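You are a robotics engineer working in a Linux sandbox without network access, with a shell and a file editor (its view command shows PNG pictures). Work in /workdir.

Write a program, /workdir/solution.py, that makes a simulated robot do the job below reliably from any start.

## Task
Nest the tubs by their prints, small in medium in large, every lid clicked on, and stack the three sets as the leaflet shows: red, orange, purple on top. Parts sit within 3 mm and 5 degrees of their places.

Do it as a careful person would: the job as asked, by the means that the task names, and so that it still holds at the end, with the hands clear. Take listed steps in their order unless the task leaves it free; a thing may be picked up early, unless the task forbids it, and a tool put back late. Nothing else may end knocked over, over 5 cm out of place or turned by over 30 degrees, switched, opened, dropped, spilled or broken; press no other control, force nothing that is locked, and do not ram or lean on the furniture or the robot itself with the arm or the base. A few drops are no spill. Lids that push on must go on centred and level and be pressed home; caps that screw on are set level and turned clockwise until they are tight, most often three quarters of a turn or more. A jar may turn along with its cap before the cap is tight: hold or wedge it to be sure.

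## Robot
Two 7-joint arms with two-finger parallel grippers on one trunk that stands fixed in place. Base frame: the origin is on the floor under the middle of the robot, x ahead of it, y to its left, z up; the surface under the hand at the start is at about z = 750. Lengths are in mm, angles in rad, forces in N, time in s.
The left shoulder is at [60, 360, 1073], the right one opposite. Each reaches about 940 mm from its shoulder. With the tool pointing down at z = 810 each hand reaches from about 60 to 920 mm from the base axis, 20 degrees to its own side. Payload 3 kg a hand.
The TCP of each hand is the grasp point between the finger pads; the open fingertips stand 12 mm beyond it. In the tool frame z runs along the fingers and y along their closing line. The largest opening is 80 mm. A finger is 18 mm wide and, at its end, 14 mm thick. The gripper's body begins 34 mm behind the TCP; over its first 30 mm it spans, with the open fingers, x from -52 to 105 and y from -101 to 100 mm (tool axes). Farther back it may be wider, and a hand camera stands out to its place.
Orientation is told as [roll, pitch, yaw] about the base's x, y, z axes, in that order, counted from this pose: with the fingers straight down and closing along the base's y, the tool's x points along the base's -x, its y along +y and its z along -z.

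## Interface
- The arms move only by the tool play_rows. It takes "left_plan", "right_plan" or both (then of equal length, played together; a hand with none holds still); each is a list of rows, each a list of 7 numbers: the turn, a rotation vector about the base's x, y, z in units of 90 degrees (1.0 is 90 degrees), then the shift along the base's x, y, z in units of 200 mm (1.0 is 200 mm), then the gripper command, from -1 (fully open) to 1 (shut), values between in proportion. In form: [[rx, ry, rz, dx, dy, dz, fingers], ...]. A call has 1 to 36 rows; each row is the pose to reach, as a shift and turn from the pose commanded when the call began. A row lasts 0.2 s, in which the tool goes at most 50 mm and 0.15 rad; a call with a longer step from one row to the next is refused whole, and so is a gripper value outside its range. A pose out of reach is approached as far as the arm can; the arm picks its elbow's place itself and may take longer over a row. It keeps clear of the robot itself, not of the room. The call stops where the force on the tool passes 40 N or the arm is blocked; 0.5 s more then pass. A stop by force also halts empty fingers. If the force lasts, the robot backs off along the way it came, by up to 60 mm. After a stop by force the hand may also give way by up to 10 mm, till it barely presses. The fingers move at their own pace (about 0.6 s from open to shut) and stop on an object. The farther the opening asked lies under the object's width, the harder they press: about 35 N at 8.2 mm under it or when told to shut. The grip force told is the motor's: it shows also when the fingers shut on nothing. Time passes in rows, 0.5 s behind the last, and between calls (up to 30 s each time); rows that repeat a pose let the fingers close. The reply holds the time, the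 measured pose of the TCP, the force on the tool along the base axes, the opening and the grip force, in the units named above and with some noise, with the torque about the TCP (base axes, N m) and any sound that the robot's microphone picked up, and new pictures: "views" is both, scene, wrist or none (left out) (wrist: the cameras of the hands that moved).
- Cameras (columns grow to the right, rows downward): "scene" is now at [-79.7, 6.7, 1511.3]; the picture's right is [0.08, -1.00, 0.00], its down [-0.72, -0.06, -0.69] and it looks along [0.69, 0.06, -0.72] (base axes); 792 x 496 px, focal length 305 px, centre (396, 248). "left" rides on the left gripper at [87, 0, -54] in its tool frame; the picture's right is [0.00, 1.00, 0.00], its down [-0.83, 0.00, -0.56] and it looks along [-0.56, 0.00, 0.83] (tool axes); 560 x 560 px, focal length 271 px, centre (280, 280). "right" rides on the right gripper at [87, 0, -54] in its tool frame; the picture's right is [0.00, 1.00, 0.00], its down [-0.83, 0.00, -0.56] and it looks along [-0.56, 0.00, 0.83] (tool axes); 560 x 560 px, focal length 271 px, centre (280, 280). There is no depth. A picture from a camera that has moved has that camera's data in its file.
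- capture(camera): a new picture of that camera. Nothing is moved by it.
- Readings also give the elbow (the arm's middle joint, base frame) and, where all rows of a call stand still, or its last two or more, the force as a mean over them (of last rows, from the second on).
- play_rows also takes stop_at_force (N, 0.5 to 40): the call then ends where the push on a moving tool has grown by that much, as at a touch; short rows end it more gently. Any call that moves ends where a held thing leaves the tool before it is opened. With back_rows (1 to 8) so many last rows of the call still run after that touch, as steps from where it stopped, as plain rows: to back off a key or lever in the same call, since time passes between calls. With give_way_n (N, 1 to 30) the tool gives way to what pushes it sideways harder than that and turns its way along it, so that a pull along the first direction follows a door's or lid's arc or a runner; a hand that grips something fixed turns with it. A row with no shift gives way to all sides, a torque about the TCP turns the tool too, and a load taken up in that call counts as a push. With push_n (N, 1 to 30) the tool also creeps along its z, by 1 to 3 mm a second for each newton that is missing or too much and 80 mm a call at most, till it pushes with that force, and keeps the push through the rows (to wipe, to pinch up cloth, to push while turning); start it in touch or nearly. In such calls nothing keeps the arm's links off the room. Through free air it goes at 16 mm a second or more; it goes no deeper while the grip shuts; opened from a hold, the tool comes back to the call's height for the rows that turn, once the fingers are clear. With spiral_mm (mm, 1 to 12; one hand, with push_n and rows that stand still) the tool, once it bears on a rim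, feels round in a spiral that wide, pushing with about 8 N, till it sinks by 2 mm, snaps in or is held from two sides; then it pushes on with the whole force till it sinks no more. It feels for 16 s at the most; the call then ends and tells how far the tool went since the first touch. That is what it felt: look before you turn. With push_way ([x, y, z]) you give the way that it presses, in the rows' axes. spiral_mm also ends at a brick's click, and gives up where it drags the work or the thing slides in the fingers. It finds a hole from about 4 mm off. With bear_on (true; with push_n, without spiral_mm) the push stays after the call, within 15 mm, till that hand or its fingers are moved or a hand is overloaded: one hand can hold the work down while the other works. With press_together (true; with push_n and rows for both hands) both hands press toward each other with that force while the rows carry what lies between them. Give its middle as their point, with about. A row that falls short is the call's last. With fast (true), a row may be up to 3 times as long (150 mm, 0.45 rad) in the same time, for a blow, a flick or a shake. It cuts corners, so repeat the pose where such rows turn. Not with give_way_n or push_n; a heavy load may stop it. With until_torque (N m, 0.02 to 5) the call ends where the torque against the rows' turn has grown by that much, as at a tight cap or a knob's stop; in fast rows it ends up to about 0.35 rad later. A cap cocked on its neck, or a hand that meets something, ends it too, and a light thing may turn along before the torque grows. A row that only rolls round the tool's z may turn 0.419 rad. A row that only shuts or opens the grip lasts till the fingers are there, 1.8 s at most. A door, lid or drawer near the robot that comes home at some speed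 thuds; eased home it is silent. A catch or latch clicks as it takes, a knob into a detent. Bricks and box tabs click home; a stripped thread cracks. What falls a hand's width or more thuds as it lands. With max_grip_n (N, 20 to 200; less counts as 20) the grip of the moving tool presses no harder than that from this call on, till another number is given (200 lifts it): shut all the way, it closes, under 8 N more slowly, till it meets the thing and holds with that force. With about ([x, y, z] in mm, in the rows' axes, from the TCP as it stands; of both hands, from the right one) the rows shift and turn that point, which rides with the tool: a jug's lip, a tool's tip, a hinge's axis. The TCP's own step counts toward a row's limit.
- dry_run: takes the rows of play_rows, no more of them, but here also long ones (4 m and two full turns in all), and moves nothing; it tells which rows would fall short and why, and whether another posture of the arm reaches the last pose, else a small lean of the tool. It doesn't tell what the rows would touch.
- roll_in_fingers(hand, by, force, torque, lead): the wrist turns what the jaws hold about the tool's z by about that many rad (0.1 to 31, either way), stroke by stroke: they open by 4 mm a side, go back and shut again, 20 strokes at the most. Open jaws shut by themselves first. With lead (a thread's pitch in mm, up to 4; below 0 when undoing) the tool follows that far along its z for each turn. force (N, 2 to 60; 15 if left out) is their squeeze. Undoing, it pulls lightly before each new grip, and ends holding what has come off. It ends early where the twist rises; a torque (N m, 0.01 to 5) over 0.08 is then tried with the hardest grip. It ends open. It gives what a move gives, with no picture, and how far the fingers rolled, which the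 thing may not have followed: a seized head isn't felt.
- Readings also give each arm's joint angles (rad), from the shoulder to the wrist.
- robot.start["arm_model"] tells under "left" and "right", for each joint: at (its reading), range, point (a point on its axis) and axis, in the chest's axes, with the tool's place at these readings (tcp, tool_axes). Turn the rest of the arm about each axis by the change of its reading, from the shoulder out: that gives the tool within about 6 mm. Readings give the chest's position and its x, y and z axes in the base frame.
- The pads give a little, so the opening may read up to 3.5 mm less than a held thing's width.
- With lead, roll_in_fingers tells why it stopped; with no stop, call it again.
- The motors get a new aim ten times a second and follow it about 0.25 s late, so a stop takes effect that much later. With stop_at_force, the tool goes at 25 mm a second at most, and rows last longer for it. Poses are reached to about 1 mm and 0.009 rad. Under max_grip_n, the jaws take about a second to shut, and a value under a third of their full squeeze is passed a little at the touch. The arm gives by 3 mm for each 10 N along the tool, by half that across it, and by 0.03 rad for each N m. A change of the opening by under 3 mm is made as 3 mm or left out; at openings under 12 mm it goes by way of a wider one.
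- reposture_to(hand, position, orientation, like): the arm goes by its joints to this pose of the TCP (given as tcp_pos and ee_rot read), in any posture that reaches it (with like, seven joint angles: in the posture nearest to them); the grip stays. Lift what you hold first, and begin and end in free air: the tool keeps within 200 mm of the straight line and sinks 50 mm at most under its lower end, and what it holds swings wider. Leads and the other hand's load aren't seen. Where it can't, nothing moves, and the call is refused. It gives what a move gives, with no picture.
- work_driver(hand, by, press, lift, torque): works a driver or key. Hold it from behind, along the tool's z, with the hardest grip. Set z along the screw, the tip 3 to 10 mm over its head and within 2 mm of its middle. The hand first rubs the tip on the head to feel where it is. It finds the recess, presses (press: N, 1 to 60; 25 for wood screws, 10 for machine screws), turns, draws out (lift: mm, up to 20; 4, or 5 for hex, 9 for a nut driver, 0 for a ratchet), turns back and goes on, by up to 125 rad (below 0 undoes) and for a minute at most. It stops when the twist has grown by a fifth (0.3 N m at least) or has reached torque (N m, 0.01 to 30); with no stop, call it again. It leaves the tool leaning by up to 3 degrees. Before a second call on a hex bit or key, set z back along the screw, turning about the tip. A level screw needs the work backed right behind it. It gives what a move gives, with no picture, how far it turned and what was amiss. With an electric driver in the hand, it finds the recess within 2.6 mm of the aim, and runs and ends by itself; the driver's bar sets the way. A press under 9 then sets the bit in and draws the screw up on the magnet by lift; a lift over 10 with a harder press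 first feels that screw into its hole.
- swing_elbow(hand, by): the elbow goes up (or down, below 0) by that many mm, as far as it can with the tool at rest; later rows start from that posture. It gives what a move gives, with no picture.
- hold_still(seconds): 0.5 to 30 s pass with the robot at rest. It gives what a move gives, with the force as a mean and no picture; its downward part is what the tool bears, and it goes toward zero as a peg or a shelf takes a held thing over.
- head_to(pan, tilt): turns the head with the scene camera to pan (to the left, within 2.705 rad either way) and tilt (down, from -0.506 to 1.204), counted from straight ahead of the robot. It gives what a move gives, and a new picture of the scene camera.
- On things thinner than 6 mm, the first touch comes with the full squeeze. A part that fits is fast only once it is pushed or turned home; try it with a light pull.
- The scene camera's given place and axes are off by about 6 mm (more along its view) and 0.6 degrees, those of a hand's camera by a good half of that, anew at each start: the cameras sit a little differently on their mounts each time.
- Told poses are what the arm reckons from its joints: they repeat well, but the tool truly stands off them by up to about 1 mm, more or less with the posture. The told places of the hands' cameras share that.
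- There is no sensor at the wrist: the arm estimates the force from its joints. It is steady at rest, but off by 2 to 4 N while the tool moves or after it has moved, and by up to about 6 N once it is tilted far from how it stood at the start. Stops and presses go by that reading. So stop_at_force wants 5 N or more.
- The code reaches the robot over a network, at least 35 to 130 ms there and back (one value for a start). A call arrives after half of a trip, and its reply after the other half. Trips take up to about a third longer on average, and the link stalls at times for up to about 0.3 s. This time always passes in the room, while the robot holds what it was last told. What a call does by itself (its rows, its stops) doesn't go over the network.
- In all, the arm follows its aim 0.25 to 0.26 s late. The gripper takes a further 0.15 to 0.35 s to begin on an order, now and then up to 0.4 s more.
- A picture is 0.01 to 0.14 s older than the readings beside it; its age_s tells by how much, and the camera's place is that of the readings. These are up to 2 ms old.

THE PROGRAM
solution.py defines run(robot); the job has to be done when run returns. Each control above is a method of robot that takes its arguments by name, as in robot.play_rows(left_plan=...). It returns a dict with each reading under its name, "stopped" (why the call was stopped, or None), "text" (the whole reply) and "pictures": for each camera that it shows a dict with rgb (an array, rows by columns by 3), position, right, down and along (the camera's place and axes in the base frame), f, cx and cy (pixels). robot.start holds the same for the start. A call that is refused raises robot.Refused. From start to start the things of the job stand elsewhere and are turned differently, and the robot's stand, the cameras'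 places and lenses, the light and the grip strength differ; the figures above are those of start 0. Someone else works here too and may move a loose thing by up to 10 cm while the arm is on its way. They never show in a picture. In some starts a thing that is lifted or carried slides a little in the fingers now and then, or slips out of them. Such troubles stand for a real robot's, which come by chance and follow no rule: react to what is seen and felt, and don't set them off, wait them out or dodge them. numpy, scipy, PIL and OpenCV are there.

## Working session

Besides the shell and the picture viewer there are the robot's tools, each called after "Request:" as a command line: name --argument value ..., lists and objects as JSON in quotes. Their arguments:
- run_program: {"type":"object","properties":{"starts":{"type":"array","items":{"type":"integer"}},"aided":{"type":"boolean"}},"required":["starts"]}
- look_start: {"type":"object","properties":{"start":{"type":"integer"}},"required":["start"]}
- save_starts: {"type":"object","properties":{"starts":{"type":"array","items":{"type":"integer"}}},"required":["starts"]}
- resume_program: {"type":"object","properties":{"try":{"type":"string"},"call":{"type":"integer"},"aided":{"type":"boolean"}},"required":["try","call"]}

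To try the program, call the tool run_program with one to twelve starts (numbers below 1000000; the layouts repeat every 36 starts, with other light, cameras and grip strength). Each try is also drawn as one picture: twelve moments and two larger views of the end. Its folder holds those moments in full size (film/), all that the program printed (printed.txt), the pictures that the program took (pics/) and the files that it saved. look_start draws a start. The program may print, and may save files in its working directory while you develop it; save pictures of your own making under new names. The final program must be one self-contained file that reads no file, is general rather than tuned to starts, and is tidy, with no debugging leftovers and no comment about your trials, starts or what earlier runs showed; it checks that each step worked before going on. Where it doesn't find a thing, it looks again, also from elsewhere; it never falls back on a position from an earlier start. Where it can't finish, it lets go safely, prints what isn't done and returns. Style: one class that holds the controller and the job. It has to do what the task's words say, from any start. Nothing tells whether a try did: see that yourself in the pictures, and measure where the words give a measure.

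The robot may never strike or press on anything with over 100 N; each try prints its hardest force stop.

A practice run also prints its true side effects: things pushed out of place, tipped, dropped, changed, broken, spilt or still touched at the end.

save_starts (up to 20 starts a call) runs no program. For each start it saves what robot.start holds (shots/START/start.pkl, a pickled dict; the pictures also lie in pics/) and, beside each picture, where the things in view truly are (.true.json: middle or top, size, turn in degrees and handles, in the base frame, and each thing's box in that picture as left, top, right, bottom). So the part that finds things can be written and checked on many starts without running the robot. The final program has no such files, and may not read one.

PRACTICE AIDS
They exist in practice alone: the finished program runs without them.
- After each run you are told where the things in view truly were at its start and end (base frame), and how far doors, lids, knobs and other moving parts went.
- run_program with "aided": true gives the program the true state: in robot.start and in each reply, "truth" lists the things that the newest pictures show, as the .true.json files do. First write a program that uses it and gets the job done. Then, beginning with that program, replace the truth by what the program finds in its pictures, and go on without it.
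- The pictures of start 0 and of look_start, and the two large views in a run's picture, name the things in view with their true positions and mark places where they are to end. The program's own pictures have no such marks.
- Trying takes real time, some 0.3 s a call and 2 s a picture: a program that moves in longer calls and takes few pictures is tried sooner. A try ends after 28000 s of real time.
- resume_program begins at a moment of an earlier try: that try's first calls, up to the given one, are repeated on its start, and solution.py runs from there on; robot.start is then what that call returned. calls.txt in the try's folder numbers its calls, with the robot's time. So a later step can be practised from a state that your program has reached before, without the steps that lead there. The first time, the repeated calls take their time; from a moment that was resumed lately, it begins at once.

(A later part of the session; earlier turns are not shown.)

```bash
cd /workdir && ls -la . src runs | head -80 && cat mk.sh && wc -l src/*.py
```

```text
.:
total 244
drwxr-xr-x  9 agent agent   4096 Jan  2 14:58 .
drwxr-xr-x 22 root  root    4096 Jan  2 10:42 ..
drwxr-xr-x  2 agent agent   4096 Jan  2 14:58 __pycache__
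-rw-r--r--  1 agent agent 103923 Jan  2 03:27 allt.pkl
drwxr-xr-x  2 agent agent   4096 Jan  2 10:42 dev
-rwxr-xr-x  1 agent agent    225 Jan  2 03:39 mk.sh
-rw-r--r--  1 agent agent    587 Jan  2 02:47 mont.py
-rw-r--r--  1 agent agent   1544 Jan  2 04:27 off.py
drwxr-xr-x  2 agent agent   4096 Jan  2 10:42 pics
-rw-r--r--  1 agent agent    916 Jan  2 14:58 rel.py
drwxr-xr-x 26 agent agent   4096 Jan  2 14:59 runs
drwxr-xr-x 42 agent agent   4096 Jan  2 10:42 shots
-rw-r--r--  1 agent agent  47991 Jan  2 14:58 solution.py
drwxr-xr-x  2 agent agent   4096 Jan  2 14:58 src
drwxr-xr-x  3 agent agent   4096 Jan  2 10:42 start0
-rw-r--r--  1 agent agent   1470 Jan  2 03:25 t1.py
-rw-r--r--  1 agent agent   1343 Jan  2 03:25 t2.py
-rw-r--r--  1 agent agent    873 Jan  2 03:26 t3.py
-rw-r--r--  1 agent agent   1571 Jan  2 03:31 t4.py
-rw-r--r--  1 agent agent    717 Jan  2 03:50 t5.py
-rw-r--r--  1 agent agent   1026 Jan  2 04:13 t6.py
-rw-r--r--  1 agent agent    466 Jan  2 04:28 t7.py
-rw-r--r--  1 agent agent    500 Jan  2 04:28 t8.py
-rw-r--r--  1 agent agent    640 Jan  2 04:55 t9.py
-rw-r--r--  1 agent agent    724 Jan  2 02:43 tab.py

runs:
total 104
drwxr-xr-x 26 agent agent 4096 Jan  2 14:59 .
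drwxr-xr-x  9 agent agent 4096 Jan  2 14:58 ..
drwxr-xr-x  3 agent agent 4096 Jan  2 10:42 002_start1
drwxr-xr-x  2 agent agent 4096 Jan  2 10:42 004_start0
drwxr-xr-x  2 agent agent 4096 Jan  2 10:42 005_start0
drwxr-xr-x  2 agent agent 4096 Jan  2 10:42 006_start0
drwxr-xr-x  2 agent agent 4096 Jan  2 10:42 007_start0
drwxr-xr-x  2 agent agent 4096 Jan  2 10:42 008_start0
drwxr-xr-x  2 agent agent 4096 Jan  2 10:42 010_start13
drwxr-xr-x  2 agent agent 4096 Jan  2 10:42 010_start19
drwxr-xr-x  2 agent agent 4096 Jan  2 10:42 010_start22
drwxr-xr-x  2 agent agent 4096 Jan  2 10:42 010_start30
drwxr-xr-x  2 agent agent 4096 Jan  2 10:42 011_start0
drwxr-xr-x  2 agent agent 4096 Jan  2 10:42 012_start0
drwxr-xr-x  2 agent agent 4096 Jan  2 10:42 012_start13
drwxr-xr-x  2 agent agent 4096 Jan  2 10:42 014_start13
drwxr-xr-x  2 agent agent 4096 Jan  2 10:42 015_start13
drwxr-xr-x  2 agent agent 4096 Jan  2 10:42 016_start13
drwxr-xr-x  2 agent agent 4096 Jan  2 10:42 017_start13
drwxr-xr-x  2 agent agent 4096 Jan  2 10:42 018_start13
drwxr-xr-x  2 agent agent 4096 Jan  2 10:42 019_start13
drwxr-xr-x  2 agent agent 4096 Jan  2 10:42 020_start13
drwxr-xr-x  2 agent agent 4096 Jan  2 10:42 021_start13
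drwxr-xr-x  2 agent agent 4096 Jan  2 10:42 022_start13
drwxr-xr-x  2 agent agent 4096 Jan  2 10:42 023_start13
drwxr-xr-x  4 agent agent 4096 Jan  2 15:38 024_start22

src:
total 112
drwxr-xr-x 2 agent agent  4096 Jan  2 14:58 .
drwxr-xr-x 9 agent agent  4096 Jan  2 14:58 ..
-rw-r--r-- 1 agent agent 17193 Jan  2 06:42 a_vision.py
-rw-r--r-- 1 agent agent 26047 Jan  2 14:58 b_control.py
-rw-r--r-- 1 agent agent 24239 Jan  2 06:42 b_control_v020.py
-rw-r--r-- 1 agent agent  1608 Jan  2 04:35 x_exp1.py
-rw-r--r-- 1 agent agent  2003 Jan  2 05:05 x_exp2.py
-rw-r--r-- 1 agent agent  1580 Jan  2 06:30 x_exp3.py
-rw-r--r-- 1 agent agent   236 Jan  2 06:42 x_exp4.py
-rw-r--r-- 1 agent agent   406 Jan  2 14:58 x_stress.py
-rw-r--r-- 1 agent agent  1974 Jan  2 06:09 y_resume.py
-rw-r--r-- 1 agent agent  4345 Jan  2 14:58 z_debug.py
#!/bin/bash
cd /workdir
if [ "$1" = final ]; then cat src/a_vision.py src/b_control.py > solution.py; else cat src/a_vision.py src/b_control.py src/z_debug.py > solution.py; fi
python3 -m py_compile solution.py && echo built
  374 src/a_vision.py
  552 src/b_control.py
  498 src/b_control_v020.py
   31 src/x_exp1.py
   39 src/x_exp2.py
   32 src/x_exp3.py
    9 src/x_exp4.py
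   12 src/x_stress.py
   23 src/y_resume.py
   81 src/z_debug.py
 1651 total
```

```bash
cd /workdir && cat src/a_vision.py
```

```text
"""Nest three sets of tubs, click their lids on and stack the sets.

The tubs and lids are wider than the jaws open, so they are held from inside, with the fingers
spread. All places are measured with the hand cameras. Lengths are in mm; a part's `foot` is the
middle of its underside.
"""
import contextlib
import itertools
from types import SimpleNamespace

import cv2
import numpy as np
from scipy import ndimage, signal
from scipy.spatial import ConvexHull
from scipy.spatial.transform import Rotation

SIZES = ("large", "medium", "small")
COLOURS = ("red", "orange", "purple")                                  # from the bottom up
HUES = {"red": (-25, 8), "orange": (14, 45), "purple": (-105, -55)}    # degrees

TABLE = 750.0
TRAY = 5.0                   # a tray's floor above the table
TUB_HEIGHT = {"large": 68.0, "medium": 56.0, "small": 44.0}
TUB_RADIUS = {"large": 57.5, "medium": 47.9, "small": 36.3}
LID_RADIUS = {"large": 60.4, "medium": 50.65, "small": 38.95}
LID_HEIGHT = 9.5
LID_SKIRT = 7.2              # how far a clicked lid reaches down over the rim
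LID_FLOOR = 5.3              # the floor of a lid's recess above its foot
TUB_FLOOR = 3.0              # a tub's floor above its foot
LIP = (0.5, 1.5)             # the middle of a tub's rolled rim, inward and down from its top edge

# The openings at which the backs of the fingers meet a part from inside.
SPREAD = {"tub": {"large": 77.5, "medium": 57.4, "small": 33.9},
          "lid": {"large": 74.4, "medium": 54.3, "small": 30.3}}
SQUEEZE = 1.6
FINGERTIP = 12.0
# A finger's pad and its slanted shank, outward from the pad's face and upward from the TCP.
FINGER = (((-1, -12), (14, -12), (14, 8), (-1, 12)), ((14, 6), (42, 34), (14, 34), (2, 12)))

SHOULDERS = {"left": np.array([60.0, 360.0]), "right": np.array([60.0, -360.0])}
SIDES = {"left": 1, "right": -1}
HIGH = 1030.0                # a TCP height that clears everything on the table
SURVEY = (("right", 490, -180), ("right", 720, -180), ("right", 720, -430), ("right", 490, -430),
          ("left", 490, 320), ("left", 490, 70), ("left", 720, 70), ("left", 720, 320),
          ("left", 720, 570), ("left", 490, 570))
# Yaw, pitch, distance beyond the tub and height above its rim.
CALIBRATION = ((0, 0, 70, 200), (-40, 0, 45, 130), (-80, 0, 45, 85), (0, 0, 45, 85), (0, 0, 0, 110),
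               (0, 20, -20, 100), (0, -20, 70, 110), (40, 0, 45, 130), (80, 0, 45, 85))

ANGLES = np.linspace(0, 2 * np.pi, 72, endpoint=False)
AHEAD, UP = np.array([1.0, 0.0, 0.0]), np.array([0.0, 0.0, 1.0])
FLAT = np.array([1.0, 1.0, 0.0])


# ---------------------------------------------------------------- geometry

def unit(v):
    return v / np.linalg.norm(v, axis=-1, keepdims=True)


def distance(a, b):
    """The distance between two points, seen from above."""
    return float(np.linalg.norm(a[:2] - b[:2]))


def spokes(angles=ANGLES):
    return np.stack([np.cos(angles), np.sin(angles), np.zeros_like(angles)], -1)


def turned(yaw=0.0, pitch=0.0):
    """A tool orientation, in degrees from pointing straight down."""
    return Rotation.from_euler("yz", [pitch, yaw], degrees=True)


def new_part(kind, size, colour=None, foot=None):
    return SimpleNamespace(kind=kind, size=size, colour=colour, foot=foot, clicked=False)


def name(part):
    return f"{part.size} {part.colour} {part.kind}"


def height(part):
    return TUB_HEIGHT[part.size] if part.kind == "tub" else LID_HEIGHT


def radius(part):
    return (TUB_RADIUS if part.kind == "tub" else LID_RADIUS)[part.size]


def top(part):
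    return part.foot[2] + height(part)


def gap(a, b):
    return distance(a.foot, b.foot) - radius(a) - radius(b)


def spread(part):
    return SPREAD[part.kind][part.size]


def grip_height(part):
    """The TCP's height above the foot of a part held from inside."""
    return height(part) - 3.0 if part.kind == "tub" else LID_FLOOR + FINGERTIP


def hull_points(part, foot, margin=0.0):
    ring = spokes(ANGLES[::3]) * (radius(part) + margin)
    taper = 0.88 if part.kind == "tub" else 1.0
    return np.concatenate([foot + ring * taper - UP * margin, foot + ring + UP * (height(part) + margin)])


def hand_underside(tcp, turn):
    """Points on the underside of the gripper's body and its camera."""
    body = itertools.product(np.linspace(-52, 52, 9), np.linspace(-101, 101, 15), [34.0])
    camera = itertools.product(np.linspace(-105, -60, 4), np.linspace(-60, 60, 9), [34.0])
    return tcp + turn.apply(list(body) + list(camera))


def clearance(points, parts):
    """The least distance from the points to any of the parts."""
    least = np.inf
    for part in parts:
        beside = np.linalg.norm(points[:, :2] - part.foot[:2], axis=1) - radius(part)
        least = min(least, np.maximum(beside, points[:, 2] - top(part)).min())
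    return least


# ---------------------------------------------------------------- pictures

def make_view(picture, mount, tcp, turn, opening):
    """A hand camera's picture, with its pose corrected by `mount` and the hand masked out."""
    told = np.array([picture["right"], picture["down"], picture["along"]], float)
    rgb = cv2.GaussianBlur(np.asarray(picture["rgb"], np.float32), (0, 0), 0.6)
    rgb *= 100.0 / np.median(rgb.reshape(-1, 3), axis=0).clip(1)
    hsv = cv2.cvtColor(cv2.GaussianBlur(rgb, (0, 0), 0.8), cv2.COLOR_RGB2HSV)
    view = SimpleNamespace(
        rgb=rgb, grey=np.log(rgb.mean(2) + 10), hue=(hsv[..., 0] + 180) % 360 - 180, saturation=hsv[..., 1],
        f=picture["f"], middle=np.array([picture["cx"], picture["cy"]]) - 0.5,
        axes=Rotation.from_rotvec(mount[:3]).as_matrix() @ told,
        position=np.array(picture["position"]) + told.T @ mount[3:],
        free=np.ones(rgb.shape[:2], np.float32), tcp=tcp)
    for side in (-1, 1):
        for shape in FINGER:
            hide(view, tcp + turn.apply([(x, side * (opening / 2 + y), z) for x in (-10, 10) for y, z in shape]))
    hide(view, tcp + turn.apply(list(itertools.product((-30, 36), (-110, 110), (30, 50)))))
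    return view


def project(view, points):
    local = (points - view.position) @ view.axes.T
    return view.middle + view.f * local[..., :2] / np.maximum(local[..., 2:], 1.0)


def outline(view, points):
    """Mask of the pixels that the convex hull of the points covers."""
    mask = np.zeros(view.grey.shape, np.uint8)
    if ((points - view.position) @ view.axes[2]).min() > 1:
        pixels = project(view, points).clip(-5000, 5000).round().astype(np.int32)
        cv2.fillConvexPoly(mask, cv2.convexHull(pixels), 1)
    return mask > 0


def hide(view, points):
    view.free[outline(view, points)] = 0


def sample(view, image, points):
    pixels = project(view, points).astype(np.float32)
    shape = pixels.shape[:-1]
    pixels = pixels.reshape(shape[0], -1, 2)
    values = cv2.remap(image, pixels[..., 0], pixels[..., 1], cv2.INTER_LINEAR,
                       borderMode=cv2.BORDER_CONSTANT, borderValue=0)
    return values.reshape(shape)


def has_hue(view, colour):
    low, high = HUES[colour]
    return (view.hue > low) & (view.hue < high)


def tint(view, colour):
    """How strongly each pixel leans to a lid's colour, whatever its brightness."""
    weights = {"red": (1, -1, 0), "orange": (0, 1.6, -1.6), "purple": (0, -1, 1)}[colour]
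    return (view.rgb @ np.array(weights, np.float32)) / (view.rgb.max(2) + 10)


def edge_points(view, part, foot, angles):
    """Points on a tub's rim or a lid's outline, and the way across that line as seen."""
    out = spokes(angles)
    if part.kind == "tub":
        points = foot + out * (radius(part) - LIP[0]) + UP * (height(part) - LIP[1])
    else:
        points = foot + out * radius(part)
        facing = ((view.position - points) * out).sum(-1, keepdims=True) > 0
        points = points + UP * np.where(facing, 0.5, LID_HEIGHT - 1.5)
    across = unit(np.cross(points - view.position, np.cross(UP, out)))
    return points, across * np.sign((across * out).sum(-1, keepdims=True))


def edge_response(view, part, foot, offsets):
    """Evidence for the part's edge at each angle and at each offset across it."""
    step = offsets[1] - offsets[0]
    points, across = edge_points(view, part, foot, ANGLES[:, None] + np.linspace(-0.4, 0.4, 5) * ANGLES[1])
    strips = points[:, :, None] + across[:, :, None] * offsets[:, None]
    seen = sample(view, view.free, strips).min(1) > 0.99
    seen = ndimage.minimum_filter1d(seen, int(5 / step) | 1, axis=1)
    if part.kind == "tub":
        profile = ndimage.gaussian_filter1d(sample(view, view.grey, strips).mean(1), 0.6 / step, axis=1)
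        inner, outer = (profile - np.roll(profile, way * round(2.5 / step), 1) for way in (1, -1))
        bright, dark = (np.minimum((a + b) / 2, 2 * np.minimum(a, b)) for a, b in ((inner, outer), (-inner, -outer)))
        response = np.maximum(bright, 0.7 * dark) / 0.03
    else:
        profile = sample(view, tint(view, part.colour), strips).mean(1)
        response = -ndimage.gaussian_filter1d(profile, 0.6 / step, axis=1, order=1) / step / 0.04
    return response * seen, seen, across[:, 2]


def fit_part(view, part, foot, reach=5.0, depth=4.0):
    """Fit an upright part within `reach` sideways and `depth` in height of the given foot.
    Returns the fitted foot and its support: the share of the visible edge that agrees with it."""
    foot, step, rows = np.array(foot, float), 0.25, np.arange(len(ANGLES))
    span = 1.5 * reach + 0.5 * depth + 6
    offsets = np.arange(-span, span, step)
    response, seen, across = edge_response(view, part, foot, offsets)
    ray = foot + UP * height(part) - view.position
    lateral = np.arange(-reach, reach + 0.1)
    shifts = np.array([np.array([x, y, 0]) + ray / ray[2] * z for x in lateral for y in lateral
                       for z in np.linspace(-depth, depth, 2 * int(depth / 2) + 1)])
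    columns = np.round((shifts @ across.T - offsets[0]) / step).astype(int).clip(0, len(offsets) - 1)
    foot += shifts[np.argmax(np.tanh(response / 2).clip(0)[rows, columns].sum(1))]

    offsets = np.arange(-7, 7.01, step)
    for window in (2.5, 1.5, 1.5):
        response, seen, across = edge_response(view, part, foot, offsets)
        visible = seen[:, len(offsets) // 2]
        best = np.argmax(np.where(np.abs(offsets) <= window, response, -np.inf), 1)
        before, peak, after = (response[rows, best + k] for k in (-1, 0, 1))
        found = visible & (peak > 0.6) & (peak >= before) & (peak >= after)
        if found.sum() < 15:
            return foot, 0.0
        miss = offsets[best] + step * 0.5 * (after - before) / np.maximum(2 * peak - before - after, 1e-6)
        shift = np.zeros(3)
        for _ in range(8):
            error = miss - across @ shift
            weight = found * np.minimum(peak, 2) / (1 + (error / 0.35) ** 2)
            normal = across.T @ (across * weight[:, None]) + np.diag([0.02, 0.02, 0.02 if depth else 1e6])
            shift = np.linalg.solve(normal, across.T @ (weight * miss))
        foot += shift
    return foot, (found & (np.abs(error) < 0.7)).sum() / max(visible.sum(), 0.6 * len(ANGLES))


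def at_level(view, part, foot, level):
    """Slide a fitted foot along its line of sight to a known height."""
    ray = foot + UP * (height(part) - LIP[1]) - view.position
    return foot + ray / ray[2] * (level - foot[2])


def ground_grid(view, z):
    """A 1 mm grid on the plane z, round the spot that the camera looks down at."""
    drop = view.position[2] - z
    middle = view.position + view.axes[2] * 0.8 * drop
    span = np.arange(-1.0, 1.0, 1 / max(drop, 180)) * max(drop, 180)
    x, y = np.meshgrid(middle[0] + span, middle[1] + span, indexing="ij")
    return np.stack([x, y, np.full_like(x, z)], -1)


def spot(view, part, level):
    """Yield rough feet at which such a part may stand on the given level."""
    grid = ground_grid(view, level + (LID_FLOOR if part.kind == "lid" else height(part) - LIP[1]))
    vivid = view.saturation > 0.3
    if part.kind == "lid":
        mask = ndimage.binary_fill_holes(sample(view, has_hue(view, part.colour) * vivid * view.free, grid) > 0.5)
        score = cv2.distanceTransform(np.pad(mask, 1).astype(np.uint8), cv2.DIST_L2, 5)[1:-1, 1:-1].copy()
        least, apart = radius(part) - 8, radius(part)
    else:
        plain = view.free * (cv2.dilate(vivid.astype(np.uint8), np.ones((7, 7))) == 0)
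        valid = cv2.erode((sample(view, plain, grid) > 0.99).astype(np.float32), np.ones((7, 7)))
        flat = cv2.GaussianBlur(sample(view, view.grey, grid), (0, 0), 1.3)
        xx, yy, xy = (cv2.Sobel(flat, cv2.CV_32F, *order) / 4 for order in ((0, 2), (2, 0), (1, 1)))
        ridges = -(xx - yy + 2j * xy)
        ridges *= valid / (np.abs(ridges) + 0.01)
        span = np.arange(-int(radius(part)) - 4, int(radius(part)) + 5)
        around = span[:, None] + 1j * span[None, :]
        ring = np.exp(-0.5 * (np.abs(around) - radius(part) + LIP[0]) ** 2)
        score = signal.fftconvolve(ridges, ring * np.exp(-2j * np.angle(around)), "same").real / ring.sum()
        score, least, apart = score.astype(np.float32), 0.07, 25
    for _ in range(5):
        row, column = np.unravel_index(np.argmax(score), score.shape)
        if score[row, column] < least:
            return
        cv2.circle(score, (int(column), int(row)), int(apart), 0, -1)
        yield np.array([*grid[row, column, :2], level])


def sightings(view, part, level):
    """Yield the fitted foot and its support wherever such a part stands on about that level."""
    for place in spot(view, part, level):
        foot, support = fit_part(view, part, place, depth=8)
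        if support > 0.6 and abs(foot[2] - level) < 16:
            yield foot, support


def print_votes(view, tub, others):
    """Count the coloured pixels of a tub's print that speak for each set. The orange set shows
    oranges, the purple one grapes and the red one motifs of many colours."""
    region = outline(view, hull_points(tub, tub.foot)) & (view.free > 0) & (view.saturation > 0.17)
    for other in others:
        region &= ~outline(view, hull_points(other, other.foot, 4.0))
    orange, purple = ((region & has_hue(view, colour)).sum() for colour in COLOURS[1:])
    return np.array([region.sum() - orange - purple, orange, purple], float)


def sight_parts(view):
    """All parts that stand upright on the table or on a tray in this view."""
    found, level = [], TABLE + TRAY / 2
    for kind, colour in [("lid", colour) for colour in COLOURS] + [("tub", None)]:
        for size in SIZES:
            for foot, support in sightings(view, new_part(kind, size, colour), level):
                part = new_part(kind, size, colour)
                part.foot, part.support = at_level(view, part, foot, level), support
                if all(gap(part, other) > -8 for other in found):
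                    found.append(part)
    for part in found:
        others = [other for other in found if other is not part]
        part.votes = print_votes(view, part, others) if part.kind == "tub" else np.zeros(3)
    return found


def merge_sightings(seen):
    """Join the sightings from several views into parts, the best supported first."""
    groups = []
    for part in sorted(seen, key=lambda part: -part.support):
        for group in groups:
            if name(group[0]) == name(part) and distance(group[0].foot, part.foot) < 25:
                group.append(part)
                break
        else:
            groups.append([part])
    parts = []
    for group in sorted(groups, key=lambda group: -sum(part.support ** 4 for part in group)):
        part = new_part(group[0].kind, group[0].size, group[0].colour, np.mean([p.foot for p in group], 0))
        part.votes = sum(p.votes for p in group)
        if all(gap(part, other) > -15 for other in parts):
            parts.append(part)
    return parts


def likeness(first, second, part):
    """How well the edges of a held part agree in two views, from about 0 (gone) to 1 (unmoved)."""
    region = outline(first, hull_points(part, first.tcp - UP * grip_height(part)))
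    region &= cv2.erode(first.free, np.ones((9, 9))) > 0
    edges = []
    for view in (first, second):
        grey = cv2.GaussianBlur(view.grey, (0, 0), 1.0)
        slope = (cv2.Sobel(grey, cv2.CV_32F, 1, 0) + 1j * cv2.Sobel(grey, cv2.CV_32F, 0, 1))[region]
        edges.append(unit(slope ** 2 / (np.abs(slope) ** 2 + 0.01)))
    return np.vdot(*edges).real


def solve_mount(views, rims, level):
    """The turn and shift of a camera on its mount under which all views agree on one point at the
    given height, and how far each view then still misses that point."""
    rows, values = [], []
    for view, rim in zip(views, rims):
        ray = unit(rim - view.position)
        trust = np.eye(3) - 0.75 * np.outer(ray, ray)
        lever = np.cross(np.eye(3), view.axes @ (rim - view.position))
        rows.append(trust @ np.hstack([view.axes.T @ lever, view.axes.T, -np.eye(3)[:, :2]]))
        values.append(trust @ (UP * level - rim))
    rows, values = np.vstack(rows), np.hstack(values)
    solution = np.linalg.lstsq(rows, values, rcond=None)[0]
    return solution[:6], np.linalg.norm((rows @ solution - values).reshape(-1, 3), axis=1)
```

```bash
cd /workdir && sed -n 1,420p src/b_control.py
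```

```text
# ---------------------------------------------------------------- the controller

class TubStacker:
    """Drives the robot through the leaflet's 18 steps. A step that can't be done raises RuntimeError."""

    def __init__(self, robot):
        self.robot = robot
        self.reading = robot.start
        self.aim = {hand: self.pose(hand) for hand in SIDES}
        self.opening = {hand: 80.0 for hand in SIDES}
        self.mount = {hand: np.zeros(6) for hand in SIDES}
        self.hand = "left"      # the hand at work; the other one is parked
        self.view = None        # the newest picture
        self.held = None
        self.grip_view = None   # the held part as it looked when it was gripped
        self.hang = None        # the held part's foot, from the TCP
        self.snapped = False    # whether a lid was heard to click
        self.area = None        # the sides of the area known to be free of other things
        self.loose = []         # parts that still lie about
        self.stack = []         # parts in place
        self.steps = [new_part(kind, size, colour) for colour in COLOURS
                      for kind, sizes in (("tub", SIZES), ("lid", SIZES[::-1])) for size in sizes]

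    # ------------------------------------------------------------ moving

    def pose(self, hand):
        return (np.array(self.reading[f"{hand}_tcp_pos"], float),
                Rotation.from_euler("xyz", self.reading[f"{hand}_ee_rot"]))

    @property
    def tcp(self):
        return self.pose(self.hand)[0]

    @property
    def load(self):
        return self.reading[f"{self.hand}_contact_force"][2]

    def move(self, position=None, turn=None, opening=None, step=48.0, rest=0, **options):
        """Move the working hand in a straight line, `step` mm a row. Returns whether it was stopped."""
        hand = self.hand
        start, start_turn = self.aim[hand]
        position = start if position is None else position
        turn = start_turn if turn is None else turn
        if opening is not None:
            self.opening[hand] = opening
        shift, swing = position - start, (turn * start_turn.inv()).as_rotvec()
        count = max(np.linalg.norm(shift) / step, np.linalg.norm(swing) / 0.14, 1)
        calls = int(np.ceil(count / 30))
        count = int(np.ceil(count / calls))
        row = np.concatenate([swing / (np.pi / 2), shift / 200]) / (calls * count)
        rows = [(row * (i + 1)).tolist() + [1 - self.opening[hand] / 40] for i in range(count)]
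        for _ in range(calls):
            self.reading = self.robot.play_rows(**{f"{hand}_plan": rows + rows[-1:] * rest}, **options)
            self.snapped |= "snap" in self.reading["text"]
            if self.reading["stopped"]:
                break
        stopped = bool(self.reading["stopped"])
        short = stopped or "out of reach" in self.reading["text"] or np.linalg.norm(self.tcp - position) > 15
        self.aim[hand] = self.pose(hand) if short else (position, turn)
        return stopped

    def shift(self, by, **options):
        return self.move(self.aim[self.hand][0] + by, **options)

    def lower_to(self, position, step=5.0, force=8.0):
        """Go down to the position, trimming off the arm's present error, or until something is
        touched. Returns whether it was."""
        error = self.tcp - self.aim[self.hand][0]
        return self.move(position - 0.5 * FLAT * error, step=step, stop_at_force=force)

    def travel(self, position, turn, opening=None):
        """Go up, across and down to the position. Returns whether the hand got there."""
        start = self.aim[self.hand][0]
        level = max(start[2], min(position[2], HIGH + 40))
        legs = [(start * FLAT + UP * level, None, None)] if level > start[2] + 5 else []
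        legs += [(position * FLAT + UP * level, turn, opening)] if level > position[2] + 5 else []
        stopped = any(self.move(*leg) for leg in legs + [(position, turn, opening)])
        return not stopped and np.linalg.norm(self.tcp - position) < 6

    def park(self):
        self.travel(np.array([400.0, SIDES[self.hand] * 450, HIGH + 30]), turned())

    def untwist(self):
        """Bring a twisted upper arm back to its first posture: the arm's errors change with the posture."""
        joints = f"{self.hand}_joint angles"
        if abs(self.reading[joints][2]) > 0.9:
            self.park()
            with contextlib.suppress(self.robot.Refused):
                self.reading = self.robot.reposture_to(hand=self.hand, position=self.tcp.tolist(),
                                                       orientation=[0.0, 0.0, 0.0], like=self.robot.start[joints])
                self.aim[self.hand] = self.pose(self.hand)

    def use(self, hand):
        if hand != self.hand:
            self.park()
            self.hand = hand

    def use_nearer_hand(self, part):
        self.use(min(SIDES, key=lambda hand: distance(SHOULDERS[hand], part.foot)))

    def grasp_turn(self, part):
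        """The yaw at which the gripper's body best clears the other parts and stays over the free area."""
        others = [other for other in self.loose + self.stack if other is not part]

        def cost(yaw):
            points = hand_underside(part.foot + UP * grip_height(part), turned(yaw))
            overhang = (points[:, :2] @ self.area[:, :2].T + self.area[:, 2]).max()
            return 10 * max(0, 14 - clearance(points, others)) + max(0, overhang - 10) + abs(yaw) / 15

        return turned(min(range(-90, 91, 18), key=cost))

    # ------------------------------------------------------------ looking

    def look(self):
        hand = self.hand
        picture = self.robot.capture(camera=hand)["pictures"][hand]
        self.view = make_view(picture, self.mount[hand], *self.pose(hand), self.opening[hand])
        return self.view

    def sight_loose(self, x, y):
        """The loose parts seen from high above a spot, or from as near to it as the hand reaches."""
        out = np.array([x, y]) - SHOULDERS[self.hand]
        x, y = SHOULDERS[self.hand] + unit(out) * min(np.linalg.norm(out), 740)
        self.travel(np.array([x, y, HIGH]), turned(), 80.0)
        view = self.look()
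        for part in self.stack:
            hide(view, hull_points(part, part.foot, 6.0))
        return sight_parts(view)

    def survey(self):
        """Find all 18 parts."""
        seen = []
        for dx, dy in ((0, 0), (-70, 50), (40, -60)):
            for hand, x, y in SURVEY:
                self.use(hand)
                seen += self.sight_loose(x + dx, y + dy)
            self.identify(merge_sightings(seen))
            missing = [name(part) for part in self.steps if part.foot is None]
            if not missing:
                self.loose = list(self.steps)
                corners = [hull_points(part, part.foot)[:, :2] for part in self.loose]
                self.area = ConvexHull(np.vstack(corners + list(SHOULDERS.values()))).equations
                return
        raise RuntimeError("can't find the " + ", ".join(missing))

    def identify(self, found):
        """Give the tubs of each size to the sets by their prints, and each step its part's place."""
        for size in SIZES:
            tubs = [part for part in found if (part.kind, part.size) == ("tub", size)][:len(COLOURS)]
            order = max(itertools.permutations(range(len(COLOURS)), len(tubs)),
                        key=lambda order: sum(tub.votes[i] / (tub.votes.sum() + 10) for tub, i in zip(tubs, order)))
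            for tub, i in zip(tubs, order):
                tub.colour = COLOURS[i]
        for part in self.steps:
            part.foot = next((other.foot for other in found if name(other) == name(part)), None)

    def search(self, part):
        """Find a loose part again: from above its last place, round that, and then all over the table."""
        last = part.foot
        near = [(self.hand, last[0] + x, last[1] + y) for x, y in ((10, 0), (-80, 90), (-80, -90), (70, 0))]
        for hand, x, y in near + list(SURVEY):
            self.use(hand)
            for found in sorted(self.sight_loose(x, y), key=lambda found: distance(found.foot, last)):
                if self.is_same(found, part):
                    part.foot = found.foot
                    return
        raise RuntimeError(f"can't find the {name(part)}")

    def is_same(self, found, part):
        """Whether a sighting shows this part: by its colour or print, or else by where the others are."""
        if (found.kind, found.size) != (part.kind, part.size):
            return False
        if part.kind == "lid":
            return found.colour == part.colour
        twins = [other for other in self.loose if (other.kind, other.size) == (part.kind, part.size)]
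        if any(twin is not part and distance(twin.foot, found.foot) < 25 for twin in twins):
            return False
        if found.votes.max() > 40 + 3 * np.median(found.votes):
            return COLOURS[found.votes.argmax()] == part.colour
        return min(twins, key=lambda twin: distance(twin.foot, found.foot)) is part

    def calibrate(self, base):
        """Find how the working hand's camera sits on its mount, from views all round the base tub."""
        rim = UP * (height(base) - LIP[1])
        for _ in range(3):
            self.untwist()
            self.search(base)
            views, rims = [], []
            for yaw, pitch, beyond, above in CALIBRATION:
                self.move(base.foot + rim + UP * above + turned(yaw).apply(AHEAD * beyond), turned(yaw, pitch))
                view = self.look()
                foot, support = fit_part(view, base, base.foot, reach=14, depth=14)
                if support > 0.65:
                    views.append(view)
                    rims.append(foot + rim)
            while len(views) >= len(CALIBRATION) - 2:
                mount, misses = solve_mount(views, rims, TABLE + rim[2])
                if misses.max() < 1.0:
                    self.mount[self.hand] = mount
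                    return
                del views[misses.argmax()], rims[misses.argmax()]
        raise RuntimeError(f"can't calibrate the {self.hand} camera")

    def measure_loose(self, part):
        """Refine a loose part's place from where the hand is. Returns whether it is seen there."""
        foot, support = fit_part(self.look(), part, part.foot, reach=14, depth=8)
        if support >= 0.6:
            part.foot = foot
        return support >= 0.6

    def view_stack(self, middle, summit):
        beyond, above = (80, 235) if self.held else (55, 140)
        self.travel(middle * FLAT + AHEAD * beyond + UP * (summit + above), turned())
        view = self.look()
        if self.held:
            hide(view, hull_points(self.held, view.tcp - UP * grip_height(self.held), 3.0))
        return view

    def find_stack(self, outer, summit):
        """Look down on the stack, and round about if it was moved, and update its place from that of
        its widest top part. Returns the view."""
        for offset in (0, 0, 75, 0, -75, 0, 0):
            view = self.view_stack(outer.foot + AHEAD * offset, summit)
            fits = [fit_part(view, outer, outer.foot, reach=8)]
            if fits[0][1] < 0.6:
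                fits = [fit for fit in sightings(view, outer, outer.foot[2]) if distance(fit[0], outer.foot) < 130]
            if fits:
                foot = fits[0][0]
                moved = (foot if outer.kind == "tub" else at_level(view, outer, foot, outer.foot[2])) - outer.foot
                for part in self.stack + [outer] * (outer not in self.stack):
                    part.foot = part.foot + moved
                if offset == 0 and np.linalg.norm(moved) < 12:
                    self.measure_open_tubs(view)
                    return view
        raise RuntimeError("can't find the stack")

    def measure_open_tubs(self, view):
        """Update the places of the inner tubs that have no lid yet."""
        for tub in self.stack:
            if tub.kind == "tub" and tub.size != "large" and not self.member("lid", tub.size, tub.colour).clicked:
                foot, support = fit_part(view, tub, tub.foot, depth=0)
                if support > 0.7:
                    tub.foot = foot

    def still_held(self):
        """Look whether the held part is still in the fingers, and how a lid sits in them."""
        view, part = self.look(), self.held
        if part.kind == "tub":
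            return likeness(self.grip_view, view, part) > 0.27
        expected = view.tcp - UP * grip_height(part)
        foot, support = fit_part(view, part, expected, reach=3)
        if support < 0.6 or np.linalg.norm(foot - expected) > 6:
            return False
        self.hang = foot - view.tcp
        return True

    # ------------------------------------------------------------ the base tub

    def choose_site(self, base):
        """A free spot in front of the other parts, within easy reach of both arms."""
        others = [part for part in self.loose if part is not base]
        front = min(part.foot[0] for part in others)

        def cost(site):
            room = min(distance(site, part.foot) - radius(part) for part in others)
            return 5 * max(0, 175 - room) - site[0] + 0.3 * abs(site[1])

        return min((np.array([x, y, TABLE]) for x in np.arange(front - 100, front + 100, 10)
                    for y in range(-100, 101, 10)), key=cost)

    def fetch_base(self, base):
        """Bring the large red tub, which stands too far off to be reached from above, to a free spot.
        It is pinched by its near wall, with the hand leaning outward."""
        site = self.choose_site(base)
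        for _ in range(5):
            self.use_nearer_hand(base)
            out = unit(np.append(base.foot[:2] - SHOULDERS[self.hand], 0))
            heading = np.degrees(np.arctan2(out[1], out[0]))
            leaning, upright = (turned(heading, -lean) * turned(90 * SIDES[self.hand]) for lean in (20, 7))
            back, wall = leaning.apply(UP), UP * (height(base) - 6) - out * (radius(base) - 3.5)
            self.travel(base.foot + wall + back * 100, leaning, 30.0)
            if self.measure_loose(base):
                base.foot = at_level(self.view, base, base.foot, TABLE)
                self.move(base.foot + wall + back * 35)
                if not self.move(base.foot + wall, step=5, stop_at_force=8):
                    self.carry_base(base, site, wall, upright)
                self.move(opening=28.0, rest=2, max_grip_n=200)
                self.shift(back * 50, step=12)
            self.search(base)
            if distance(base.foot, site) < 40:
                return
        raise RuntimeError(f"can't fetch the {name(base)}")

    def carry_base(self, base, site, wall, turn):
        """Pinch the tub and carry it to the site, just above whatever is in the way."""
        way = np.linspace(base.foot, site, 30)
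        level = 18 + max([TABLE + 12] + [top(part) for part in self.loose if part is not base and min(
            distance(place, part.foot) for place in way) < radius(part) + radius(base) + 25])
        self.move(opening=0.0, rest=6, max_grip_n=20)
        for place, pose, step in ((way[2], None, 12), (way[4], turn, 20), (site, turn, 30)):
            pinching = self.reading[f"{self.hand}_grip_width"] > 1.2
            if not pinching or self.move(place * FLAT + UP * level + wall, pose, step=step):
                break
        base.foot = (self.tcp - wall) * FLAT + UP * TABLE
        if self.reading[f"{self.hand}_grip_width"] > 1.2 and not self.lower_to(base.foot + wall + UP * 12):
            self.lower_to(base.foot + wall - UP * 8, step=1.5, force=6)

    # ------------------------------------------------------------ picking

    def grip(self, part):
        """Put the fingers into the part below them, in a lid right down to the floor of its shallow
        recess, and spread them. Returns whether they went in."""
        grasp = part.foot + UP * grip_height(part)
        if part.kind == "tub":
            inside = not self.lower_to(grasp)
        else:
            inside = not self.lower_to(grasp + UP * 6) and self.lower_to(grasp - UP * 6, step=1.4, force=5)
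        if not inside:
            return False
        if part.clicked:
            self.ease_up(0.8)
        self.move(opening=spread(part) + SQUEEZE, rest=2)
        self.held, self.hang = part, UP * (part.foot[2] - self.tcp[2])
        return True

    def ease_up(self, by):
        """Rise by at least that much: fingertips that move while they bear on a lid drag it along."""
        level = self.tcp[2] + by
        for step in (by + 0.6, 0.6, 0.6, 0.6):
            self.shift(UP * step, rest=2)
            if self.tcp[2] >= level:
                return

    def release(self):
        """Let go and draw the fingers out."""
        part, self.held = self.held, None
        if part.kind == "lid":
            self.ease_up(1.2)
        self.move(opening=spread(part) - (5 if part.kind == "lid" else 10), rest=1)
        self.shift(UP * 22, step=8)

    def pick(self, part):
        """Pick up a loose part, wherever it is by now."""
        for _ in range(6):
            self.use_nearer_hand(part)
            self.untwist()
            self.travel(part.foot * FLAT + UP * (top(part) + 110), self.grasp_turn(part), spread(part) - 14)
            if self.measure_loose(part):
                self.move(part.foot * FLAT + UP * (top(part) + 45))
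                self.lower_to(part.foot * FLAT + UP * (top(part) + 22))
                foot, support = fit_part(self.look(), part, part.foot, depth=0)
                if support > 0.5 and distance(foot, part.foot) < 2 and self.grip(part):
                    self.grip_view = self.look() if part.kind == "tub" else None
                    if not self.shift(UP * 28, step=10) and self.still_held():
                        return
                    self.put_back()
            self.search(part)
        raise RuntimeError(f"can't pick up the {name(part)}")

    def put_back(self):
        """Set the held part down where it came from."""
        grasp = self.held.foot + UP * grip_height(self.held)
        if distance(self.tcp, grasp) > 20:
            self.travel(grasp * FLAT + UP * (HIGH + 20), self.grasp_turn(self.held))
            self.move(grasp + UP * 80)
        self.lower_to(grasp)
        self.release()

    # ------------------------------------------------------------ placing

    def member(self, kind, size, colour):
        return next(part for part in self.steps if name(part) == name(new_part(kind, size, colour)))

    def outer(self, part):
        """The widest part on top of the stack when this one is added."""
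        if (part.kind, part.size) == ("tub", "large"):
            return self.stack[-1]
        return self.member("tub", "large", part.colour)

    def summit(self):
        return max(top(part) for part in self.stack)

    def seat(self, part):
        """Where the part's foot belongs: a tub's in the middle of the part before it, a lid's on its
        tub. An inner lid, once it is on, is what its tub is centred by."""
        tub = self.member("tub", part.size, part.colour)
        below = self.steps[self.steps.index(tub) - 1]
        if part is tub:
            return below.foot + UP * (LID_FLOOR if below.kind == "lid" else TUB_FLOOR)
        middle = tub if not part.clicked else part if part.size == "large" else below
        return FLAT * middle.foot + UP * (top(tub) - LID_SKIRT)

    def rest(self, part):
        """How far the held part is above its seat."""
        return (self.tcp + self.hang - self.seat(part))[2]

    def set_down(self, part):
        """Lower the held part until something bears it. Returns whether that is at or near its seat."""
        goal = self.seat(part) - self.hang
        touched = self.rest(part) > 12 and self.lower_to(goal + UP * 9)
        touched = touched or self.lower_to(goal - UP * 5, step=1.4, force=6)
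        return touched and self.rest(part) < 10

    def bear_down(self, spot, unloaded, force):
        """Push down on the spot, a little harder each time, up to that force or a lid's click."""
        for _ in range(14):
            if self.snapped or self.load - unloaded > force:
                return
            if self.shift(0.5 * FLAT * (spot - self.tcp) - UP * 2.0, step=1.0):
                return

    def ease_off(self, spot):
        self.move(spot * FLAT + UP * (self.tcp[2] + 0.5), step=4)

    def press_on(self, lid):
        """Press the held lid home."""
        spot = self.tcp
        self.bear_down(spot, self.load, 30)
```

```bash
cd /workdir && sed -n 420,560p src/b_control.py; echo -------; cat src/z_debug.py; echo ------; cat rel.py
```

```text
        self.bear_down(spot, self.load, 30)
        self.ease_off(spot)
        lid.clicked = self.snapped or self.rest(lid) < 1.2

    def twist_in(self):
        """Work the held tub's foot down into a lid's recess, which it fits tightly."""
        spot, unloaded = self.tcp, self.load
        for yaw in (8, -8, 8, -8, 8, 0):
            self.bear_down(spot, unloaded, 11)
            self.move(turn=turned(yaw))
        self.ease_off(spot)

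    def centre(self, part):
        """Lift the held part a little and set it down again until it lands in the middle of its seat."""
        for tolerance in (0.5, 0.7, 0.9, 1.2):
            self.shift(UP * 6, step=3)
            self.move((self.seat(part) - self.hang) * FLAT + UP * self.aim[self.hand][0][2], step=3)
            if not self.set_down(part):
                return False
            if distance(self.tcp + self.hang, self.seat(part)) < tolerance:
                break
        return True

    def make_fast(self, part):
        """Finish what setting the part down began. Returns whether it then feels seated."""
        self.snapped = False
        if part.kind == "lid" and not part.clicked:
            self.press_on(part)
            if part.clicked and part.size != "large":
                self.centre(part)
        elif part.kind == "tub" and part.size == "large" and self.rest(part) < 6:
            self.twist_in()
        return self.rest(part) < 2.5 and (part.kind == "tub" or part.clicked)

    def bring(self, part):
        """Carry the held part to the stack and seat it. Returns whether that worked."""
        for _ in range(4):
            self.find_stack(self.outer(part), self.summit())
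            self.travel(self.seat(part) * FLAT + UP * (self.summit() + 12 + grip_height(part)), turned())
            if not self.still_held():
                break
            if self.set_down(part) and (self.make_fast(part) or part.clicked or part.kind == "tub"):
                return True
            self.shift(UP * 15, step=4)
        return False

    def leave(self, part):
        """Let go of a part that was set down, and note where it should be."""
        part.foot = FLAT * (self.tcp + self.hang) + UP * (self.seat(part)[2] + max(0, self.rest(part)))
        self.release()

    def inspect(self, part):
        """Look at a part on top of the stack and update its place. Returns whether it is there."""
        outer, summit = self.outer(part), max(self.summit(), top(part))
        before = outer.foot
        covers = (part.kind, part.size) == ("lid", "large")
        view = self.view_stack(part.foot, summit) if covers else self.find_stack(outer, summit)
        foot, support = fit_part(view, part, part.foot + outer.foot - before, reach=12, depth=6)
        if support < 0.6:
            return False
        level = self.seat(part)[2]
        if foot[2] < level + 2.5:
            part.foot = at_level(view, part, foot, level)
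        else:
            part.foot, part.clicked = foot, False
        return True

    def set_again(self, part):
        """Grip a part on top of the stack and seat it once more."""
        self.travel(part.foot * FLAT + UP * (max(self.summit(), top(part)) + 25), turned(), spread(part) - 8)
        if self.grip(part):
            if self.centre(part):
                self.make_fast(part)
            self.leave(part)

    def true_up(self, part):
        """Check a part just set on the stack, and grip and set it again until it sits right.
        Returns False if it isn't on the stack at all."""
        for tolerance in (1.0, 1.1, 1.4, 1.7, 2.0, 2.5):
            if not self.inspect(part):
                return False
            error = np.linalg.norm(part.foot - self.seat(part))
            if error < max(tolerance, 1.6) if part.kind == "tub" else error < tolerance and part.clicked:
                return True
            self.set_again(part)
        raise RuntimeError(f"can't seat the {name(part)}")

    def add(self, part):
        """One step of the leaflet."""
        for _ in range(4):
            self.pick(part)
            origin = part.foot
            if self.bring(part):
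                self.leave(part)
            else:
                self.put_back()
                part.foot = self.seat(part)
            if self.true_up(part):
                self.loose.remove(part)
                self.stack.append(part)
                return
            part.foot, part.clicked = origin, False
            self.search(part)
        raise RuntimeError(f"can't place the {name(part)}")

    # ------------------------------------------------------------ the job

    def start_stack(self, base):
        self.fetch_base(base)
        for hand in sorted(SIDES, key=lambda hand: hand != self.hand):
            self.use(hand)
            self.calibrate(base)
        base.foot = base.foot * FLAT + UP * TABLE
        self.loose.remove(base)
        self.stack.append(base)

    def run(self):
        try:
            self.survey()
            self.start_stack(self.steps[0])
            for part in self.steps[1:]:
                self.add(part)
        except (RuntimeError, self.robot.Refused) as error:
            print(f"Stopped: {error}. Not in place:", ", ".join(name(part) for part in self.steps[len(self.stack):]))
            if self.held:
                self.put_back()
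        else:
            print("All three sets are nested, closed and stacked.")
        self.park()


def run(robot):
    TubStacker(robot).run()
-------


# ---- practice-only logging
import sys, time, pickle, traceback
_LOG = open("log.txt", "w")
np.set_printoptions(precision=2, suppress=True, linewidth=200)
def _log(*a):
    print(*a, file=_LOG); _LOG.flush()
_VIEWS = []
def _truth_name(p):
    if p.kind == "lid": return f"{p.size} lid" if p.colour == "red" else f"{p.size} {p.colour} lid"
    return f"{p.size} " + {"red": "printed", "orange": "orange print", "purple": "grape print", None: "?"}[p.colour] + " tub"
class _Spy:
    def __init__(s, r): s.r = r; s.start = r.start; s.Refused = r.Refused; s.n = 0; s.truth = {}; s.t = 0; s.p = 0
    def __getattr__(s, k):
        def f(**kw):
            o = getattr(s.r, k)(**kw); s.n += 1
            if k == "capture":
                s.truth = {t["name"]: t for t in o.get("truth", [])}
                s.p += 1; _log(f"  #{s.n} capture pic{s.p}")
            else:
                h = kw.get("hand") or ("right" if "right_plan" in kw else "left"); s.t = o["time"]
                extra = [l for l in o["text"].split("\n") if l.startswith(("heard", "note", "fell", "short")) or "short" in l]
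                _log(f"  #{s.n} t={o['time']:.0f} {h[0]} {o[h+'_tcp_pos']} {o[h+'_ee_rot']} F{o[h+'_contact_force']} w{o[h+'_grip_width']} {o[h+'_grip_force']} q{np.array(o[h+'_joint angles'][:3])}", k * (k != "play_rows"),
                     (o["stopped"] or "")[:70], *[e[:150] for e in extra])
            s.stackline(o)
            return o
        return f
    def stackline(s, o):
        T = {t["name"]: t for t in o.get("truth", [])}
        b = T.get("large printed tub")
        if not b: return
        line = []
        for c in COLOURS:
            for kind, sizes in (("tub", SIZES), ("lid", SIZES[::-1])):
                for size in sizes:
                    t = T.get(_truth_name(new_part(kind, size, c)))
                    if t and np.hypot(*np.subtract(t["centre"][:2], b["centre"][:2])) < 30:
                        line.append("%s%s%s(%d,%d,%d|%d t%d y%d)" % (c[0], size[0].upper(), kind[0], *t["centre"], t["foot_top_z"][1] - t["foot_top_z"][0], t["tilt"], t["yaw"]))
        line = " ".join(line)
        if line != getattr(s, "last", None): _log("       TRUTH", line)
        s.last = line
_fit = fit_part
_SPY = None
def fit_part(view, part, foot, *a, **k):
    r = _fit(view, part, foot, *a, **k)
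    if sys._getframe(1).f_code.co_name != "sightings":
        t = _SPY.truth.get(_truth_name(part))
        _log("     fit", name(part), "from", np.array(foot), "->", r[0], round(r[1], 2), ("TRUE", t["centre"][:2], t["foot_top_z"], t["tilt"]) if t else "")
    return r
_lk = likeness
def likeness(*a):
    r = _lk(*a); _log("     likeness", name(a[2]), round(float(r), 2)); return r
_sm = solve_mount
def solve_mount(*a):
    r = _sm(*a); _log("     misses", r[1]); return r
def _wrap(n):
    f = getattr(TubStacker, n)
    def g(self, *a, **k):
        _log(n, *[name(x) if hasattr(x, "kind") else "" for x in a])
        r = f(self, *a, **k)
        _log(" ", n, "=>", r.as_euler("xyz", degrees=True).round() if isinstance(r, Rotation) else '' if hasattr(r, 'grey') else r)
        if n == "calibrate": _log("   mount", self.hand, self.mount[self.hand].tolist())
        if n in ("set_down", "make_fast"):
            self._rest = self.rest(a[0]); _log("     landed", self.tcp + self.hang - self.seat(a[0]))
        if n == "still_held": _log("     hang", self.hang)
        if n == "inspect": _log("SUM", name(a[0]), self.hand, "seen" if r else "NOT SEEN", "rest %.1f" % getattr(self, "_rest", 99), "clicked" * a[0].clicked, "to seat", a[0].foot - self.seat(a[0]), "to base", (a[0].foot - self.stack[0].foot)[:2], "base z %.1f" % self.stack[0].foot[2], "t", _SPY.t)
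        if n == "survey": _log([(name(p), p.foot.round()[:2].tolist()) for p in self.steps])
        return r
    setattr(TubStacker, n, g)
for _n in "survey calibrate search fetch_base choose_site grasp_turn pick set_down set_again press_on twist_in centre make_fast add inspect leave bring put_back true_up carry_base find_stack still_held".split():
    if hasattr(TubStacker, _n): _wrap(_n)
def run(robot):
    global _SPY
    _SPY = _Spy(robot)
    job = TubStacker(_SPY)
    try:
        job.run()
    except Exception:
        traceback.print_exc(file=sys.stdout)
    print("calls", _SPY.n, "time", _SPY.t, "cpu", round(time.process_time()))
------
import re,sys
last={}; call=''; step=''
for l in open(sys.argv[1]+'/log.txt'):
    if l.startswith('  #'): call=l.split()[0]
    elif re.match(r'^(add|press_on|centre|leave|twist_in|set_down|reset|grip)',l): step=l.strip()
    if 'TRUTH' not in l: continue
    P={m[0]:tuple(map(int,m[1:])) for m in re.findall(r'(\w{3})\((-?\d+),(-?\d+),(-?\d+)\|(\d+) t(\d+)',l)}
    for c in 'rop':
        if all(c+k in P for k in ('Lt','Mt','St')) and abs(P[c+'St'][2]-P[c+'Mt'][2])<5 and (c+'Ml' in P or c=='p'):
            S,M,L=(P[c+k] for k in ('St','Mt','Lt')); B=P['rLt']
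            r=((S[0]-M[0],S[1]-M[1]),(M[0]-L[0],M[1]-L[1]),(L[0]-B[0],L[1]-B[1]))
            if c not in last or max(abs(a-b) for a,b in zip(r[0],last[c][0]))>=int(sys.argv[2]):
                print(call,c,'S-M',r[0],'M-L',r[1],'L-B',r[2],'|',step); last[c]=r
            last[c+'end']=r,P[c+'Lt']
for c in 'rop': print(c,'end',last.get(c+'end'))
```

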